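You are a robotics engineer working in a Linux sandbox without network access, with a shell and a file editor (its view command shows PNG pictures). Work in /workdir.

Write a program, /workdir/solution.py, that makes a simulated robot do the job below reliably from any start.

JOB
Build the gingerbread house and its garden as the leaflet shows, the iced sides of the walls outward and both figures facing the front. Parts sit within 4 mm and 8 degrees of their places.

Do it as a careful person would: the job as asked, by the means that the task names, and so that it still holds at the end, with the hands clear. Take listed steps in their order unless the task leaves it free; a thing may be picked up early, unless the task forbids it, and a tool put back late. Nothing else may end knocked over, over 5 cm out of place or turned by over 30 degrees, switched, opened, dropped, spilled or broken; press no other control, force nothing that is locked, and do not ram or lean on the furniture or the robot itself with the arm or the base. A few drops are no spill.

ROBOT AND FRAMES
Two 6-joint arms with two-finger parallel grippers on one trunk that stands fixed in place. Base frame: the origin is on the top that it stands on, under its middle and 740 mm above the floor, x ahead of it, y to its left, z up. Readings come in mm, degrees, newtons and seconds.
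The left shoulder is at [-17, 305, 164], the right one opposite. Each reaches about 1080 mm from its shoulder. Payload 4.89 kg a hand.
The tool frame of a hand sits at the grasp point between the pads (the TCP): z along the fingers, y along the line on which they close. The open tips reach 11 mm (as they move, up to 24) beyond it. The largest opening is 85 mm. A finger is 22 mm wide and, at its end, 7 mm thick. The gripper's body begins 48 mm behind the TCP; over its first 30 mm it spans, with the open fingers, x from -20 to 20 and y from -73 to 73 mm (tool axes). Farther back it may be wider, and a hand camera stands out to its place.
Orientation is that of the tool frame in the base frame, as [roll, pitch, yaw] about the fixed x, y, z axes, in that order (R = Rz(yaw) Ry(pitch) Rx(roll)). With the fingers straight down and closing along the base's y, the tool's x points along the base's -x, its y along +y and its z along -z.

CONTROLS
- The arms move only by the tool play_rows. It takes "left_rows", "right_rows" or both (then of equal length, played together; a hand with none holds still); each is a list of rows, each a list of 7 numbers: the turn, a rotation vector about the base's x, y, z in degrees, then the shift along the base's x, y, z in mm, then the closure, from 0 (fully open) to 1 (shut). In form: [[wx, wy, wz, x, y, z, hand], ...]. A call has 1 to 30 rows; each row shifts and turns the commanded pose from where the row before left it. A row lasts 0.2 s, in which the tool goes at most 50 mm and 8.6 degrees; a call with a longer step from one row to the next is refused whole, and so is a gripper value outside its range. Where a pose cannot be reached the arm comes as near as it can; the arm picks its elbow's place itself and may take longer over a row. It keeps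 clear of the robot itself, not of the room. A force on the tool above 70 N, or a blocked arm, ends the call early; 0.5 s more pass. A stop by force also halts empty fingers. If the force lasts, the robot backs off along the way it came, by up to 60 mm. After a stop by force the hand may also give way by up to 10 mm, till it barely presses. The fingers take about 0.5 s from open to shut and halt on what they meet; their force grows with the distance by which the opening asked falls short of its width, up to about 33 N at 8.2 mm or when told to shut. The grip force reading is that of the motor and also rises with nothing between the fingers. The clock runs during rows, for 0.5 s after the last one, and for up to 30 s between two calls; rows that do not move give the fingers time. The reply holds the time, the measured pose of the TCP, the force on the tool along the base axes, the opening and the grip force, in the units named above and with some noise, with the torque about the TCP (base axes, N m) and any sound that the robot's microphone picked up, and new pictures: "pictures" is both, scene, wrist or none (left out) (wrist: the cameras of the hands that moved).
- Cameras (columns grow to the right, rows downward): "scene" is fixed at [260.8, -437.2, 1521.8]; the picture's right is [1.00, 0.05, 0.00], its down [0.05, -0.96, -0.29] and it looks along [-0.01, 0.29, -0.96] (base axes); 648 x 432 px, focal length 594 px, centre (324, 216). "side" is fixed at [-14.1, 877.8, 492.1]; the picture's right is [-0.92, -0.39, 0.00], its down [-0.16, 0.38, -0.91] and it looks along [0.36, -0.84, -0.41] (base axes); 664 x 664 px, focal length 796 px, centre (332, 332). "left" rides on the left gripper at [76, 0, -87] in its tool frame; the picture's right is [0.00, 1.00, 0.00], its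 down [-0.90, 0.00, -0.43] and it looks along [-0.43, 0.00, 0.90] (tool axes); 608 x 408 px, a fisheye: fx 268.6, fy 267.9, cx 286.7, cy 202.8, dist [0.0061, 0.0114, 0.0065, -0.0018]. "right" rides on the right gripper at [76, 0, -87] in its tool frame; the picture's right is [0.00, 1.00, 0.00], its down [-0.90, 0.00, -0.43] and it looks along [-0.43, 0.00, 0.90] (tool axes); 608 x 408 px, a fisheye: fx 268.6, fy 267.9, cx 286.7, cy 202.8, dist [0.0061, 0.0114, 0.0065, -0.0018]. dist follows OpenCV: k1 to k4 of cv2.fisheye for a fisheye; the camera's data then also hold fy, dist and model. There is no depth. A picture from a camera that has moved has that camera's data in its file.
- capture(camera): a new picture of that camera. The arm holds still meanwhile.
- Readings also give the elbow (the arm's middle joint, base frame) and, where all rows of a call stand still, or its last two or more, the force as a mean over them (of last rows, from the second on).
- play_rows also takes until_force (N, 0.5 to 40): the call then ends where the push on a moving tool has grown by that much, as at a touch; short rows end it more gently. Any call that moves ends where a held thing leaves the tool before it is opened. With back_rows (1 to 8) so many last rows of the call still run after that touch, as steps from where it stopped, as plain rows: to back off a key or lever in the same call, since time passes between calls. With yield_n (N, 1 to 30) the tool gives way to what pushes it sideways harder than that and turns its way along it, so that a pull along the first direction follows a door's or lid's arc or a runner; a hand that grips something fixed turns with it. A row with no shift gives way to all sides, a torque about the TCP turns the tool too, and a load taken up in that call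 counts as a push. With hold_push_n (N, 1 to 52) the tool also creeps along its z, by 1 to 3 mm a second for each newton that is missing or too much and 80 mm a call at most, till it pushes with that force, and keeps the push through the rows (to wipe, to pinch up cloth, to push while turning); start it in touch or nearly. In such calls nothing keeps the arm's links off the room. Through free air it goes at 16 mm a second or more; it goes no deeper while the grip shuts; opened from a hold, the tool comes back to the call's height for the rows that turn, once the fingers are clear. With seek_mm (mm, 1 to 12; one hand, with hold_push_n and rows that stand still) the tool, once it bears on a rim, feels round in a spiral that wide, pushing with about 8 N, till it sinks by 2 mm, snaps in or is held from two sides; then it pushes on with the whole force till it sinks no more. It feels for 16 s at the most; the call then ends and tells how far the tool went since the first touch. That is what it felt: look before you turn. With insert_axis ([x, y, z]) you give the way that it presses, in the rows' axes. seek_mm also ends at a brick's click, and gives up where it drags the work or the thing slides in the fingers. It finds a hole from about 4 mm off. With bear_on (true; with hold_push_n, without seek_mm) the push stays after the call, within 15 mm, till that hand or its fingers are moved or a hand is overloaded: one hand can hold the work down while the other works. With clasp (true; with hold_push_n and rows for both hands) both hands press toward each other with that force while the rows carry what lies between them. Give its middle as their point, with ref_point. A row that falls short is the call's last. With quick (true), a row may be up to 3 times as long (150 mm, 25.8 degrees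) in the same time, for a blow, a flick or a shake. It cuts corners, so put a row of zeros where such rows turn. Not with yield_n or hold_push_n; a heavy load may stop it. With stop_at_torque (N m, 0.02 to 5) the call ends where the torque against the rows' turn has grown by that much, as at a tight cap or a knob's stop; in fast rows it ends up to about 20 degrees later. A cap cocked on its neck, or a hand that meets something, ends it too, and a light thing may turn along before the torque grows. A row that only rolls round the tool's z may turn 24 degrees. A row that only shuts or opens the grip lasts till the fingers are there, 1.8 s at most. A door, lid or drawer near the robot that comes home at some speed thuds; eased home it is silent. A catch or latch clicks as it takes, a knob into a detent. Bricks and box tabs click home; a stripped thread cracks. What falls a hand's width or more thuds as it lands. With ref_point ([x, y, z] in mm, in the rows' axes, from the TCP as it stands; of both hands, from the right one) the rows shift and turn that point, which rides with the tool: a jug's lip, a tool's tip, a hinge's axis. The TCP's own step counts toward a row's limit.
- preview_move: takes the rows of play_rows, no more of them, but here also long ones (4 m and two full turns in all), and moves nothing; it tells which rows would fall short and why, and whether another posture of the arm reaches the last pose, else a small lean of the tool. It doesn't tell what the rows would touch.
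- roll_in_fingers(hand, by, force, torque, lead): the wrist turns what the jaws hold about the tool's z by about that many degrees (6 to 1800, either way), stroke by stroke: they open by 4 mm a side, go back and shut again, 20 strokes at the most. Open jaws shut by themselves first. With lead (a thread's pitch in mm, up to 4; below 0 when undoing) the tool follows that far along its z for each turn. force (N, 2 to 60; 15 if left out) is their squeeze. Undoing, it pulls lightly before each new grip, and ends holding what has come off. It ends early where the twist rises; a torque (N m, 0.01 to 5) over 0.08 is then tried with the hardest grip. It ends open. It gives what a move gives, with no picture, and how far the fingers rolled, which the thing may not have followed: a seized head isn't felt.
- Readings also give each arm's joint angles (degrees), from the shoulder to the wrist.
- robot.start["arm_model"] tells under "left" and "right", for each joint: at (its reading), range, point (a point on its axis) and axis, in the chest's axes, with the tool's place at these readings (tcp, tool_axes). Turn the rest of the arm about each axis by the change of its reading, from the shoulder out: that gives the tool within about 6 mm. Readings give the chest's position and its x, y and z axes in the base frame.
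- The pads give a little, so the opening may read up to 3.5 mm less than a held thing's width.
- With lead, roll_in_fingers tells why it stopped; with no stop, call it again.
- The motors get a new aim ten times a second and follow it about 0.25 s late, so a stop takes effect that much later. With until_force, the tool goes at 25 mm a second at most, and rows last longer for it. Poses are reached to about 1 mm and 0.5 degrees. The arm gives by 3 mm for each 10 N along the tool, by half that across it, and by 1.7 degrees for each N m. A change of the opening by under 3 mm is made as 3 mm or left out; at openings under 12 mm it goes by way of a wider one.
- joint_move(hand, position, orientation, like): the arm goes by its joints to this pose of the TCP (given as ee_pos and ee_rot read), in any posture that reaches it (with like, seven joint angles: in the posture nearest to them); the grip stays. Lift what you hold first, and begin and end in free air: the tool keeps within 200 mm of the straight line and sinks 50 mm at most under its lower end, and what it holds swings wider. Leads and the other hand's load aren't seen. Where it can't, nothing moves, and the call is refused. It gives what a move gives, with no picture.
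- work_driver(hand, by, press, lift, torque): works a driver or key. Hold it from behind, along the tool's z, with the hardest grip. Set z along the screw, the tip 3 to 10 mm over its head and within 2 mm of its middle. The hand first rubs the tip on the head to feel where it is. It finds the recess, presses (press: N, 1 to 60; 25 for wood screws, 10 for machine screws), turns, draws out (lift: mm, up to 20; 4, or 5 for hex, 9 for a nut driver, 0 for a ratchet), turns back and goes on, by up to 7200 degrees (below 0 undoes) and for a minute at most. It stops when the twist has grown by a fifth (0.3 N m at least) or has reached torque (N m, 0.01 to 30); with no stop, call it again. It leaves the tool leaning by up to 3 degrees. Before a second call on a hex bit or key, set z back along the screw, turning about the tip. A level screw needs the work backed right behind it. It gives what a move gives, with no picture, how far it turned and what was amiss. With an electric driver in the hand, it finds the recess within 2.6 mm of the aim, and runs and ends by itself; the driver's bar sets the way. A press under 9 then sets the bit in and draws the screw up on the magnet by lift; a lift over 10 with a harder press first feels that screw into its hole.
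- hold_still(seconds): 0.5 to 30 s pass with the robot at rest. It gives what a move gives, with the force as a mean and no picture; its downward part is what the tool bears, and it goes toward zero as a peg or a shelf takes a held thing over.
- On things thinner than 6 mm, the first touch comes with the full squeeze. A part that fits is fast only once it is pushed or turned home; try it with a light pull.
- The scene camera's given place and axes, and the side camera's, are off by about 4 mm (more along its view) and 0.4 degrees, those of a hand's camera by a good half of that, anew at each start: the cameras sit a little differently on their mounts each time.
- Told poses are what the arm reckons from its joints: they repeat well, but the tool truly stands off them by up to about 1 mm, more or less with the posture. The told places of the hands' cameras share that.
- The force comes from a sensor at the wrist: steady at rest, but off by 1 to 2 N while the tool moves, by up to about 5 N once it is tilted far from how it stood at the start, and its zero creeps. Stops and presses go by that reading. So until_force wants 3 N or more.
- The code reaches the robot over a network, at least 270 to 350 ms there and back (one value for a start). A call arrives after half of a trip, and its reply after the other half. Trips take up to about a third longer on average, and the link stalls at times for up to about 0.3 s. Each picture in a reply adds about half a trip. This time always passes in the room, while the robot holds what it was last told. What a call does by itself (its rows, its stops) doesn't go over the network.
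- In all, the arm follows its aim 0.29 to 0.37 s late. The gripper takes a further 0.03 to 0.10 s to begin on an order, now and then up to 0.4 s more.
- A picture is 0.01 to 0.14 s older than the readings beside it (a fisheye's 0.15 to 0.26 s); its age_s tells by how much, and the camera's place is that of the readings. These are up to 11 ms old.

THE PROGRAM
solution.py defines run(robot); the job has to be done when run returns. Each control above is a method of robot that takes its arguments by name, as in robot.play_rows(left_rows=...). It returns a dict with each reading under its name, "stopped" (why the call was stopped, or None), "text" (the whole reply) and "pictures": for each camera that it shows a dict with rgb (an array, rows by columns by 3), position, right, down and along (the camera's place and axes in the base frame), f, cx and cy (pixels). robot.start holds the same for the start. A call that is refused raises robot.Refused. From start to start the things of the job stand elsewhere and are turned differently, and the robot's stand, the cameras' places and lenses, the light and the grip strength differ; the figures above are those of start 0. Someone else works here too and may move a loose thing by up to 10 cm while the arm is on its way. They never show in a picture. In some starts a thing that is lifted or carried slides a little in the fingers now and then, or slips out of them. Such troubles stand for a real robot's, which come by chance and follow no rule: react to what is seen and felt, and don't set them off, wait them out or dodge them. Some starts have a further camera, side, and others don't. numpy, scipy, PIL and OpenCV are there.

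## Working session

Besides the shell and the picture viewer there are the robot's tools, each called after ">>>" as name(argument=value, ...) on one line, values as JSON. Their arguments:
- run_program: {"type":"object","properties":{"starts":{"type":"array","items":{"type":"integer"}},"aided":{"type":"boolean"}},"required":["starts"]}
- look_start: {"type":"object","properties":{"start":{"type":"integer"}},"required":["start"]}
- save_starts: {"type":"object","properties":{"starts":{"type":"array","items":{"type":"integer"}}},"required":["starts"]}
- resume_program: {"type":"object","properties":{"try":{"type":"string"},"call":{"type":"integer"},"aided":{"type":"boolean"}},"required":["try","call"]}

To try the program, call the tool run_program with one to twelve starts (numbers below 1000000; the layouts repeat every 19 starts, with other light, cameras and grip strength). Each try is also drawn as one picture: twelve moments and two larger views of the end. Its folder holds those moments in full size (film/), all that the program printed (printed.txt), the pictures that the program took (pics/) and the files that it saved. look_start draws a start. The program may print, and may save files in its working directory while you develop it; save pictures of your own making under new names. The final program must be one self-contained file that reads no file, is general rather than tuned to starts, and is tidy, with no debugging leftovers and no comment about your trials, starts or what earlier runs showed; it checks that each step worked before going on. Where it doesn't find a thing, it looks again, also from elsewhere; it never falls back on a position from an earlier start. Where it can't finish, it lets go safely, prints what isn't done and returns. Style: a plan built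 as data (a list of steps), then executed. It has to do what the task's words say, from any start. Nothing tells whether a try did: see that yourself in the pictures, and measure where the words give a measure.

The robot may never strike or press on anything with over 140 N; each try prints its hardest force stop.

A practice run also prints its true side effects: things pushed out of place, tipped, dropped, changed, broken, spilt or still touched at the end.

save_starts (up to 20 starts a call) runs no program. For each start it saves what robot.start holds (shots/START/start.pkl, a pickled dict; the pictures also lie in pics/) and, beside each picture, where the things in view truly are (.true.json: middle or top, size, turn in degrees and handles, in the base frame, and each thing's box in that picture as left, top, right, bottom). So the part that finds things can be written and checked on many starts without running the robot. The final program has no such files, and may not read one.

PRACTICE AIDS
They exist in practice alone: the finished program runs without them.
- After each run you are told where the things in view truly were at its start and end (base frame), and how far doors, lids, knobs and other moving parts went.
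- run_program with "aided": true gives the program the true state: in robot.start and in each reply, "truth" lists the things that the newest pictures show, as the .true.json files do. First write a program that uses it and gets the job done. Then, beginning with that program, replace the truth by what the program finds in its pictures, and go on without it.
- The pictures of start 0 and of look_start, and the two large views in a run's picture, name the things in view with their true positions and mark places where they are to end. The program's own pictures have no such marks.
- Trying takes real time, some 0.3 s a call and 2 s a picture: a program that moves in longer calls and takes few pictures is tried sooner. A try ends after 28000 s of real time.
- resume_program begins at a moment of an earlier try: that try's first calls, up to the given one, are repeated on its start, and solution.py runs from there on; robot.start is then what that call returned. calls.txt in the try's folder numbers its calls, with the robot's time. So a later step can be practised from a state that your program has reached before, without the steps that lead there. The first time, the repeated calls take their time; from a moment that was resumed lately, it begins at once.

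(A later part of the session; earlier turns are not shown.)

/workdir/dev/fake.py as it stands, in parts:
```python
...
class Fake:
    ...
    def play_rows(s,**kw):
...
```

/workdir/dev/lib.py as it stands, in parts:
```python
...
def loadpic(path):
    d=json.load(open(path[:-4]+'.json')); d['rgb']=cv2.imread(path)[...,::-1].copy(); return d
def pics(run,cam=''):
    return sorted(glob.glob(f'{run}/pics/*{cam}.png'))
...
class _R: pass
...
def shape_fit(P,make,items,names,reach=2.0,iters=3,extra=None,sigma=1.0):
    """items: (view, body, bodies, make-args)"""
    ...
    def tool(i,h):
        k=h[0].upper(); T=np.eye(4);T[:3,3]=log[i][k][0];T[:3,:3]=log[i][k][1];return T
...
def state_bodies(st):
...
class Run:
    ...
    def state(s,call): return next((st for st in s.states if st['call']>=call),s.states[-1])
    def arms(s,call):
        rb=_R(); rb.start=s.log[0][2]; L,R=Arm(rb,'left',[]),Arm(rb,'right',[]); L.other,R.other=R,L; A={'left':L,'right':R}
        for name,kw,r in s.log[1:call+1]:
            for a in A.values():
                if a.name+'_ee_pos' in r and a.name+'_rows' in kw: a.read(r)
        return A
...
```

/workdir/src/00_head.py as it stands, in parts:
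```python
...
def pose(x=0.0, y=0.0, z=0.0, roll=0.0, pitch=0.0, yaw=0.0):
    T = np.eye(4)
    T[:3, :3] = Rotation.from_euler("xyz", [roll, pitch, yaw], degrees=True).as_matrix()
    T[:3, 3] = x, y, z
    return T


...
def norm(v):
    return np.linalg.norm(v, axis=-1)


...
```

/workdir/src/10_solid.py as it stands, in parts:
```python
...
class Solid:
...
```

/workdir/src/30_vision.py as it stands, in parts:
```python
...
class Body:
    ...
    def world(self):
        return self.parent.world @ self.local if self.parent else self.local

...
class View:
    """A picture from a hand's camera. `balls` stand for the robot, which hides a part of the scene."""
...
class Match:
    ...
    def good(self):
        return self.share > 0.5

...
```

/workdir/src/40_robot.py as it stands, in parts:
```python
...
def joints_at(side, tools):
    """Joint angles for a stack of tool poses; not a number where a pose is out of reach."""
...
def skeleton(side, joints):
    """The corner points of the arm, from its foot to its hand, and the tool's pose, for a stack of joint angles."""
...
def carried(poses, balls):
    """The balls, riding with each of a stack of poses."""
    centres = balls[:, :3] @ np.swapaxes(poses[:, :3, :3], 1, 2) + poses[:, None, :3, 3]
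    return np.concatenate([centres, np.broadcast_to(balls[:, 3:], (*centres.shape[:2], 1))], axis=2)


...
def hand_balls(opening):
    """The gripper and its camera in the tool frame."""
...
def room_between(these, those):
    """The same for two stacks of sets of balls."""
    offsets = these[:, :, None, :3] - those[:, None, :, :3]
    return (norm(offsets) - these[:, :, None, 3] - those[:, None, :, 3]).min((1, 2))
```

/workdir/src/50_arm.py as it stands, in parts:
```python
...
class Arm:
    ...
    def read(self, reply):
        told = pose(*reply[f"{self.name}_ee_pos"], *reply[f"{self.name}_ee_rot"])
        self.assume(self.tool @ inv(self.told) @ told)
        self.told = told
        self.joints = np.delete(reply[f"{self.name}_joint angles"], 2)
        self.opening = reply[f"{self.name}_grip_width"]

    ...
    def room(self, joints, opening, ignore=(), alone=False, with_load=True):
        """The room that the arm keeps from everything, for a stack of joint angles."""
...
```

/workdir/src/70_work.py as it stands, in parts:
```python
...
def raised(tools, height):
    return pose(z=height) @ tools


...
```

>>> resume_program(try="007_start2", call=147)

```text
start 2: the program ran to its end; ended at 653 s after 138 calls; force stops 0; side effects: gb roof1 broken; picture: runs/009_start2/film.png
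truly, at the start (base frame, mm): iced house board middle [255.0, 100.0, 13.0], turned -90.0 degrees; gingerbread gable middle [348.0, 333.0, 60.0], turned -93.0 degrees; gingerbread gable middle [347.0, -143.0, 60.0], turned -90.0 degrees; gingerbread wall middle [300.0, 314.0, 36.0], turned -93.0 degrees; gingerbread wall middle [301.0, -121.0, 36.0], turned -90.0 degrees; forked tree half middle [305.0, 398.0, 38.0], turned -93.0 degrees; forked tree half middle [301.0, -205.0, 38.0], turned -90.0 degrees; pointed tree half middle [353.0, 445.0, 46.0], turned -93.0 degrees; pointed tree half middle [347.0, -255.0, 46.0], turned -90.0 degrees; gingerbread man middle [308.0, 459.0, 40.0], turned -93.0 degrees; snowman biscuit middle [301.0, -267.0, 41.0], turned -90.0 degrees; biscuit fence middle [203.0, 449.0, 26.0], turned -93.0 degrees; biscuit fence middle [197.0, -251.0, 26.0], turned -90.0 degrees; gingerbread roof panel middle [194.0, 337.0, 20.0], turned -93.0 degrees; lollipop middle [255.0, 454.0, 37.0], turned -93.0 degrees; gingerbread roof panel middle [176.0, -123.0, 20.0], turned -95.0 degrees
truly, at the end (base frame, mm): iced house board middle [258.0, 101.0, 13.0], turned -89.0 degrees; gingerbread gable middle [342.0, 101.0, 64.0], turned 91.0 degrees; gingerbread gable middle [246.0, 100.0, 64.0], turned -89.0 degrees; gingerbread wall middle [293.0, 147.0, 40.0], turned -179.0 degrees; gingerbread wall middle [295.0, 55.0, 40.0], turned 2.0 degrees; forked tree half middle [305.0, 398.0, 38.0], turned -93.0 degrees; forked tree half middle [301.0, -205.0, 38.0], turned -90.0 degrees; pointed tree half middle [354.0, 445.0, 46.0], turned -93.0 degrees; pointed tree half middle [347.0, -255.0, 46.0], turned -90.0 degrees; gingerbread man middle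 [308.0, 459.0, 40.0], turned -93.0 degrees; snowman biscuit middle [301.0, -267.0, 41.0], turned -90.0 degrees; biscuit fence middle [204.0, 449.0, 26.0], turned -93.0 degrees; biscuit fence middle [197.0, -251.0, 26.0], turned -90.0 degrees; gingerbread roof panel middle [194.0, 337.0, 20.0], turned -93.0 degrees; lollipop middle [255.0, 454.0, 37.0], turned -93.0 degrees; gingerbread roof panel middle [175.0, -123.0, 20.0], turned -95.0 degrees
17.5 (17.9, 0.0) 17.9 0.0; 17 (16.8, 0.0) 16.8 0.0; 16.5 (16.8, 0.1) 16.8 0.2; 16.5 (16.8, 0.0) 16.8 0.1; 16 (16.3, 0.7) 16.3 0.8; 16 (16.3, 0.6) 16.3 0.6; 15.5 (16.3, 1.9) 16.3 2.2; 15.5 (16.3, 2.2) 16.3 2.3; 15 (16.3, 3.0) 16.3 2.2; 15 (16.3, 2.8) 16.3 3.6; 14.5 (16.0, 5.3) 16.0 4.4; 14.5 (16.0, 3.8) 16.0 3.5; 14 (16.0, 5.3) 16.0 4.7; 14 (16.0, 5.7) 16.0 5.8; 13.5 (16.0, 7.3) 16.0 6.9; 13 (15.7, 10.6) 15.7 10.4; 12 (15.7, 12.4) 15.7 12.0; 11 (15.7, 15.9) 15.7 16.3; 10 (15.7, 17.1) 15.7 17.0; 8 (15.2, 20.7) 15.2 20.1; 0 (14.1, 28.4) 13.1 29.2; 17 (16.8, 0.1); 16 (16.0, 0.0); 15 (14.7, 0.0); 14 (14.1, 0.5); 13 (13.6, 2.4);
```

```bash
cd /workdir && cat > solution.py <<'EOF'
import numpy as np
def run(robot):
    def cl(o): return float(np.interp(o, [0, 8.9, 25.1, 42.4, 85.2], [1, 0.9, 0.7, 0.5, 0]))
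    def g(o,h='left',n=3):
        r=robot.play_rows(**{h+'_rows':[[0,0,0,0,0,0,cl(o)]]*n}); return r[h+'_grip_width'],r[h+'_grasp_force'],r['time']
    for o in np.arange(7.6,3.5,-.1):
        b=g(14); a=g(o); print(round(o,1),a[0],a[1],end='; ')
        if a[1]>15: break
    r=robot.hold_still(seconds=1); print(r['left_grip_width'],r['left_grasp_force'])
    for o in np.arange(7,3,-.25):
        b=g(14); a=g(o); print(round(o,1),a[0],a[1],end='; ')
EOF
```

```text
(no output)
```

>>> resume_program(try="007_start0", call=30)

```text
start 0: the program ran to its end; ended at 287 s after 99 calls; force stops 0; side effects: gb gable0 is still touched; picture: runs/010_start0/film.png
truly, at the start (base frame, mm): iced house board middle [269.0, 64.0, 13.0], turned -5.0 degrees; gingerbread gable middle [365.0, 278.0, 60.0], turned -92.0 degrees; gingerbread gable middle [335.0, -189.0, 60.0], turned -89.0 degrees; gingerbread wall middle [318.0, 258.0, 36.0], turned -92.0 degrees; gingerbread wall middle [289.0, -168.0, 36.0], turned -89.0 degrees; forked tree half middle [321.0, 342.0, 38.0], turned -92.0 degrees; forked tree half middle [290.0, -251.0, 38.0], turned -89.0 degrees; pointed tree half middle [369.0, 390.0, 46.0], turned -92.0 degrees; pointed tree half middle [336.0, -301.0, 46.0], turned -89.0 degrees; gingerbread man middle [323.0, 404.0, 40.0], turned -92.0 degrees; snowman biscuit middle [290.0, -313.0, 41.0], turned -89.0 degrees; biscuit fence middle [218.0, 391.0, 26.0], turned -92.0 degrees; biscuit fence middle [186.0, -299.0, 26.0], turned -89.0 degrees; gingerbread roof panel middle [211.0, 279.0, 20.0], turned -92.0 degrees; lollipop middle [263.0, 415.0, 18.0], turned 163.0 degrees; gingerbread roof panel middle [181.0, -187.0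, 20.0], turned -89.0 degrees
truly, at the end (base frame, mm): iced house board middle [269.0, 64.0, 13.0], turned -5.0 degrees; gingerbread gable middle [364.0, 278.0, 60.0], turned -92.0 degrees; gingerbread gable middle [335.0, -189.0, 60.0], turned -89.0 degrees; gingerbread wall middle [318.0, 258.0, 36.0], turned -92.0 degrees; gingerbread wall middle [289.0, -168.0, 36.0], turned -89.0 degrees; forked tree half middle [321.0, 342.0, 38.0], turned -92.0 degrees; forked tree half middle [290.0, -251.0, 38.0], turned -89.0 degrees; pointed tree half middle [368.0, 390.0, 46.0], turned -92.0 degrees; pointed tree half middle [336.0, -301.0, 46.0], turned -89.0 degrees; gingerbread man middle [323.0, 404.0, 40.0], turned -92.0 degrees; snowman biscuit middle [290.0, -313.0, 41.0], turned -89.0 degrees; biscuit fence middle [218.0, 391.0, 26.0], turned -92.0 degrees; biscuit fence middle [186.0, -299.0, 26.0], turned -89.0 degrees; gingerbread roof panel middle [211.0, 279.0, 20.0], turned -92.0 degrees; lollipop middle [259.0, 419.0, 20.0], turned 146.0 degrees; gingerbread roof panel middle [181.0, -187.0, 20.0], turned -89.0 degrees
7.6 6.8 1.6; 7.5 7.7 0.0; 7.4 7.1 0.0; 7.3 6.8 1.2; 7.2 7.7 0.1; 7.1 7.7 0.1; 7.0 7.1 0.1; 6.9 6.8 0.3; 6.8 6.8 3.1; 6.7 7.1 0.1; 6.6 6.8 1.0; 6.5 6.8 2.7; 6.4 6.8 3.9; 6.3 6.8 4.2; 6.2 6.8 4.6; 6.1 6.8 4.9; 6.0 6.8 4.7; 5.9 6.8 5.0; 5.8 6.8 4.6; 5.7 6.8 5.7; 5.6 6.8 4.9; 5.5 6.8 5.2; 5.4 6.8 5.4; 5.3 6.8 4.9; 5.2 6.8 4.7; 5.1 6.8 5.1; 5.0 6.8 4.5; 4.9 6.8 5.0; 4.8 6.8 5.5; 4.7 6.8 4.8; 4.6 6.8 5.3; 4.5 6.8 4.9; 4.4 5.3 26.9; 5.3 26.6
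7.0 6.0 0.0; 6.8 6.0 0.1; 6.5 6.0 0.0; 6.2 5.6 0.1; 6.0 6.0 0.1; 5.8 6.0 0.0; 5.5 6.0 0.1; 5.2 6.0 0.0; 5.0 5.6 6.0; 4.8 5.6 5.7; 4.5 5.6 5.3; 4.2 5.6 5.5; 4.0 5.6 5.6; 3.8 5.6 5.6; 3.5 4.8 30.5; 3.2 4.8 30.2;
```

```bash
cd /workdir && cat > solution.py <<'EOF'
import numpy as np
def run(robot):
    def cl(o): return float(np.interp(o, [0, 8.9, 25.1, 42.4, 85.2], [1, 0.9, 0.7, 0.5, 0]))
    def g(*os,h='left'):
        r=robot.play_rows(**{h+'_rows':[[0,0,0,0,0,0,cl(o)] for o in os]}); return r[h+'_grip_width'],r[h+'_grasp_force'],r['time']
    ask=5.7; jumped=False
    for name,start,seq in (('two',23,[11]*3),('10.5',10.5,[]),('13',13,[]),('15',15,[]),('17',17,[]),('20',20,[]),('23',23,[])):
        print('\n',name,end=': ')
        for k in range(12):
            b=g(*[start+.1*k]*2); a=g(*seq,*[ask]*3); print(a[1],end=' ')
            if a[1]>15 and not jumped: ask-=1; jumped=True
EOF
```

```text
(no output)
```

>>> resume_program(try="007_start0", call=30)

```text
start 0: the program ran to its end; ended at 398 s after 168 calls; force stops 0; side effects: gb gable0 is still touched; picture: runs/011_start0/film.png
truly, at the start (base frame, mm): iced house board middle [269.0, 64.0, 13.0], turned -5.0 degrees; gingerbread gable middle [365.0, 278.0, 60.0], turned -92.0 degrees; gingerbread gable middle [335.0, -189.0, 60.0], turned -89.0 degrees; gingerbread wall middle [318.0, 258.0, 36.0], turned -92.0 degrees; gingerbread wall middle [289.0, -168.0, 36.0], turned -89.0 degrees; forked tree half middle [321.0, 342.0, 38.0], turned -92.0 degrees; forked tree half middle [290.0, -251.0, 38.0], turned -89.0 degrees; pointed tree half middle [369.0, 390.0, 46.0], turned -92.0 degrees; pointed tree half middle [336.0, -301.0, 46.0], turned -89.0 degrees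; gingerbread man middle [323.0, 404.0, 40.0], turned -92.0 degrees; snowman biscuit middle [290.0, -313.0, 41.0], turned -89.0 degrees; biscuit fence middle [218.0, 391.0, 26.0], turned -92.0 degrees; biscuit fence middle [186.0, -299.0, 26.0], turned -89.0 degrees; gingerbread roof panel middle [211.0, 279.0, 20.0], turned -92.0 degrees; lollipop middle [263.0, 415.0, 18.0], turned 163.0 degrees; gingerbread roof panel middle [181.0, -187.0, 20.0], turned -89.0 degrees
truly, at the end (base frame, mm): iced house board middle [269.0, 64.0, 13.0], turned -5.0 degrees; gingerbread gable middle [364.0, 278.0, 60.0], turned -92.0 degrees; gingerbread gable middle [335.0, -189.0, 60.0], turned -89.0 degrees; gingerbread wall middle [318.0, 258.0, 36.0], turned -92.0 degrees; gingerbread wall middle [289.0, -168.0, 36.0], turned -89.0 degrees; forked tree half middle [321.0, 342.0, 38.0], turned -92.0 degrees; forked tree half middle [290.0, -251.0, 38.0], turned -89.0 degrees; pointed tree half middle [369.0, 390.0, 46.0], turned -92.0 degrees; pointed tree half middle [336.0, -301.0, 46.0], turned -89.0 degrees; gingerbread man middle [323.0, 404.0, 40.0], turned -92.0 degrees; snowman biscuit middle [290.0, -313.0, 41.0], turned -89.0 degrees; biscuit fence middle [218.0, 391.0, 26.0], turned -92.0 degrees; biscuit fence middle [186.0, -299.0, 26.0], turned -89.0 degrees; gingerbread roof panel middle [211.0, 279.0, 20.0], turned -92.0 degrees; lollipop middle [263.0, 415.0, 18.0], turned 163.0 degrees; gingerbread roof panel middle [181.0, -187.0, 20.0], turned -89.0 degrees

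 two: 25.8 5.8 5.6 5.0 5.9 5.8 5.7 5.8 6.1 5.9 5.6 6.1 
 10.5: 5.8 5.7 5.4 6.5 6.3 5.8 5.9 5.3 5.4 5.6 5.9 5.4 
 13: 5.8 5.4 6.1 5.9 5.9 6.1 6.1 5.6 5.8 5.3 5.4 5.8 
 15: 5.7 5.8 5.4 5.8 6.3 6.6 5.4 5.9 5.6 5.7 5.8 5.7 
 17: 6.2 5.7 6.1 6.3 6.3 5.6 5.8 5.8 6.2 5.6 5.8 5.5 
 20: 5.9 5.5 5.5 5.4 6.2 5.8 5.0 5.4 5.2 5.5 5.9 5.3 
 23: 6.1 5.9 5.8 6.0 5.6 5.5 6.0 5.7 5.9 6.0 6.2 6.5
```

```bash
cd /workdir && ls runs/009_start2/pics | head -3; ls runs/009_start2/pics | wc -l; cat > dev/a11.py <<'EOF'
exec(open('/workdir/dev/lib.py').read())
R=Run('007_start2'); st=R.state(145); A=R.arms(147); a=A['left']; a.mount.local=st['mounts']['left']; B=state_bodies(st)
b=min((b for b in B if 'roof' in b.name),key=lambda b:norm(b.world[:3,3]-a.tool[:3,3])); T0=b.local
n=(inv(b.world)@a.tool)[:3,1]; base=ROOF.shape.solids
def make(P): 
    M=np.eye(3)+P['s']/100*np.outer(n,n)+P['u']/100*(np.eye(3)-np.outer(n,n)); c=np.array([0,0,11.5])
    return [Solid((s.points-c)@M+c,s.colour,s.hard) for s in base]
P=dict(s=0.,u=0.)
F=pics('/workdir/runs/009_start2','left')[-43:]
asks=(17.5,17,16.5,16.5,16,16,15.5,15.5,15,15,14.5,14.5,14,14,13.5,13,12,11,10,8,0)
for k in (0,12,20,24,25,28,29,30,31,34,35,38,39):
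    a.opening=16; v=View(loadpic(F[k]),a.hand,a.mount,hand_balls(26 if k%2 else 16)@np.diag([1,1,1,1.]) if 0 else carried(a.tool[None],hand_balls(26 if k%2 else 16))[0])
    print(asks[k//2],'open' if k%2 else 'shut',end=' ')
    shape_fit(P,make,[(v,b,[b],())],['s','u'],reach=4,iters=4,extra={b:(2,2,.3,.3,.3,2)},sigma=3)
EOF
python3 dev/a11.py
```

```text
182_left.json
182_left.png
185_left.json
86
17.5 shut fit 1507 0.94 0.318 {'s': 0.5, 'u': 0.1}
15.5 shut fit 1502 0.95 0.311 {'s': -0.9, 'u': 0.2}
14.5 shut fit 1491 0.94 0.31 {'s': -2.6, 'u': 0.3}
14 shut fit 1496 0.95 0.307 {'s': -2.8, 'u': 0.3}
14 open fit 1591 0.94 0.327 {'s': 0.5, 'u': 0.3}
13.5 shut fit 1492 0.94 0.312 {'s': -3.6, 'u': 0.3}
13.5 open fit 1593 0.94 0.324 {'s': 0.6, 'u': 0.4}
13 shut fit 1479 0.94 0.305 {'s': -4.6, 'u': 0.4}
13 open fit 1592 0.94 0.337 {'s': 0.5, 'u': 0.3}
11 shut fit 1466 0.95 0.297 {'s': -5.7, 'u': 0.2}
11 open fit 1587 0.94 0.331 {'s': 0.5, 'u': 0.2}
8 shut fit 1430 0.94 0.283 {'s': -8.6, 'u': 0.2}
8 open fit 1571 0.93 0.325 {'s': -2.2, 'u': 0.2}
```

```bash
cd /workdir && cat dev/why.py | head -20; cat > dev/p1.py <<'EOF'
exec(open('/workdir/dev/lib.py').read())
rb=_R(); rb.start=pickle.load(open('/workdir/shots/0/start.pkl','rb')); L,R=Arm(rb,'left',[]),Arm(rb,'right',[]); L.other,R.other=R,L; L.opening=R.opening=25
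print(joints_at(1,L.rest))
pts=[(x,y) for x in range(130,300,25) for y in range(220,600,35) if norm(np.array([x,y])-SHOULDER[:2])<260]
yaws=range(0,360,30)
T=np.array([[pose(x,y,42,yaw=a)@FINGERS_DOWN for a in yaws] for x,y in pts]).reshape(-1,4,4)
ok=np.ones(len(T),bool); Q=[joints_at(-1,raised(T,h)) for h in (0,90)]
for q in Q: ok&=~np.isnan(q[:,0])
bulk=[R.bulk(np.nan_to_num(q)) for q in Q]
for b in bulk: ok&=room_between(b,MAST[None])>0
res=[]
for s,l,e in itertools.product(range(-150,120,20),(-50,-25,0),(60,90,120)):
    q=np.array([s,l,e,l+e,90,0.]); P,Tt=skeleton(1,q)
    if Tt[0,2,3]<330 or room_between(L.bulk(q),MAST[None])[0]<20: continue
    r=np.min([room_between(b,L.bulk(q)) for b in bulk],axis=0); good=((r>3)&ok).reshape(len(pts),-1)
    res.append((good.any(1).sum(),good.sum(),q,Tt[0,:3,3].round(),P[0,3].round(),good))
res.sort(key=lambda r:-r[1])
for r in res[:14]: print(*r[:5])
q=joints_at(1,L.rest)[0]; r=np.min([room_between(b,L.bulk(q)) for b in bulk],axis=0); rest=((r>3)&ok).reshape(len(pts),-1)
own=np.min([L.room(joints_at(1,raised(T,h)),25,alone=True) for h in (0,90)],axis=0).reshape(len(pts),-1)>1
anyp=np.any([r[5] for r in res],axis=0)
for x in range(280,120,-25):
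    print(x,' '.join('%2d/%2d/%2d'%(own[pts.index((x,y))].sum(),res[0][5][pts.index((x,y))].sum(),anyp[pts.index((x,y))].sum()) if (x,y) in pts else '   -    ' for y in range(570,200,-35)))
EOF
python3 dev/p1.py
```

```text
__name__='x'; exec(open('/workdir/dev/fake.py').read())
def setup(n,upto):
    global N; N=n; B=Builder(Fake(n)); B.survey([])
    for st in PLAN[:upto]:
        p=min((p for p in B.parts if p.kind is st.kind and p not in B.placed.values()),key=lambda p:norm(p.world[:3,3]-(B.board.world@st.place)[:3,3])); p.local,p.parent=st.place,B.board; B.placed[st]=p
    return B
def limit(B,arm,T,opening,ignore=()):
    q=joints_at(arm.side,T)
    if np.isnan(q).any(): return 'IK'
    r=arm.room(q,opening,ignore,alone=True)[0]
    if r>8: return 'ok'
    points,tools=skeleton(arm.side,q); links=link_balls(points); balls=np.concatenate([links[:,LINK_OF_BALL>2],carried(tools,hand_balls(opening))],1)
    c={b.name[:5]:room_among(balls,[b])[0] for b in B.bodies if b not in ignore}; t=room_among(balls,[])[0]; k=min(c,key=c.get)
    return f'{"table" if t<=r+1e-6 else k if c[k]<=r+1e-6 else "mast" if room_between(arm.bulk(q,opening),MAST[None])[0]<=r+1e-6 else "self"}{r:.0f}'
def why(n,k,sel=slice(None)):
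    B=setup(n,k); st=PLAN[k]; print('--',n,st.name,show6(B.board.world)[[0,1,5]],show6(B.board.world@st.place)[:3])
    for p in B.parts:
        if p.kind is st.kind and p not in B.placed.values():
            print('part',show6(p.world))
            for arm in B.arms:
[[-58.07994172 -25.76123123 101.70005441  75.93882318  90.         -58.07994172]]
31 306 [ 70. -50.  60.  10.  90.   0.] [-120.  522.  581.] [-181.  679.  437.]
31 306 [ 70. -50.  90.  40.  90.   0.] [-57. 349. 495.] [-181.  679.  437.]
31 306 [ 70. -25.  60.  35.  90.   0.] [-16. 238. 628.] [-131.  542.  549.]
31 306 [ 70. -25.  90.  65.  90.   0.] [ 28. 115. 473.] [-131.  542.  549.]
31 306 [ 90. -50.  60.  10.  90.   0.] [-74. 577. 581.] [-78. 746. 437.]
31 306 [ 90. -50.  90.  40.  90.   0.] [-74. 394. 495.] [-78. 746. 437.]
31 306 [ 90. -25.  60.  35.  90.   0.] [-74. 275. 628.] [-78. 600. 549.]
31 306 [ 90. -25.  90.  65.  90.   0.] [-74. 144. 473.] [-78. 600. 549.]
31 306 [110. -50.  60.  10.  90.   0.] [-12. 614. 581.] [ 42. 773. 437.]
31 306 [110. -50.  90.  40.  90.   0.] [-75. 441. 495.] [ 42. 773. 437.]
31 306 [110. -25.  60.  35.  90.   0.] [-116.  329.  628.] [ -8. 636. 549.]
31 306 [110. -25.  90.  65.  90.   0.] [-160.  207.  473.] [ -8. 636. 549.]
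31 303 [ 50. -50.  60.  10.  90.   0.] [-144.  455.  581.] [-255.  581.  437.]
31 303 [ 50. -50.  90.  40.  90.   0.] [-26. 314. 495.] [-255.  581.  437.]
280    -     11/ 0/ 0 11/ 0/ 0  9/ 0/ 0  8/11/11  8/11/11  9/11/11 11/11/11 11/11/11    -        -    
255 11/ 0/ 0  9/ 0/ 0  0/ 0/ 0  0/ 0/ 0  0/11/11  0/11/11  0/11/11  9/11/11 11/11/11 11/11/11    -    
230 10/ 0/ 0  0/ 0/ 0  0/ 0/ 0  0/ 0/ 0  0/ 8/ 8  0/ 8/ 8  0/ 9/ 9  0/11/11  0/11/11 11/11/11    -    
205  0/ 0/ 0  0/ 0/ 0  0/ 0/ 0  0/ 0/ 0  0/ 0/ 0  0/ 0/ 0  0/ 4/ 4  0/ 8/ 8  0/11/11  9/11/11 11/11/11
180  0/ 0/ 0  0/ 0/ 0  0/ 0/ 0  0/ 0/ 0  0/ 0/ 0  0/ 0/ 0  0/ 0/ 0  0/ 3/ 3  0/ 9/ 9  0/11/11 11/11/11
155  0/ 0/ 0  0/ 0/ 0  0/ 0/ 0  0/ 0/ 0  0/ 0/ 0  0/ 0/ 0  0/ 0/ 0  0/ 0/ 0  0/ 6/ 6  0/10/10  8/11/11
130  0/ 0/ 0  0/ 0/ 0  0/ 0/ 0  0/ 0/ 0  0/ 0/ 0  0/ 0/ 0  0/ 0/ 0  0/ 0/ 0  0/ 0/ 0  0/10/10  0/11/11
```

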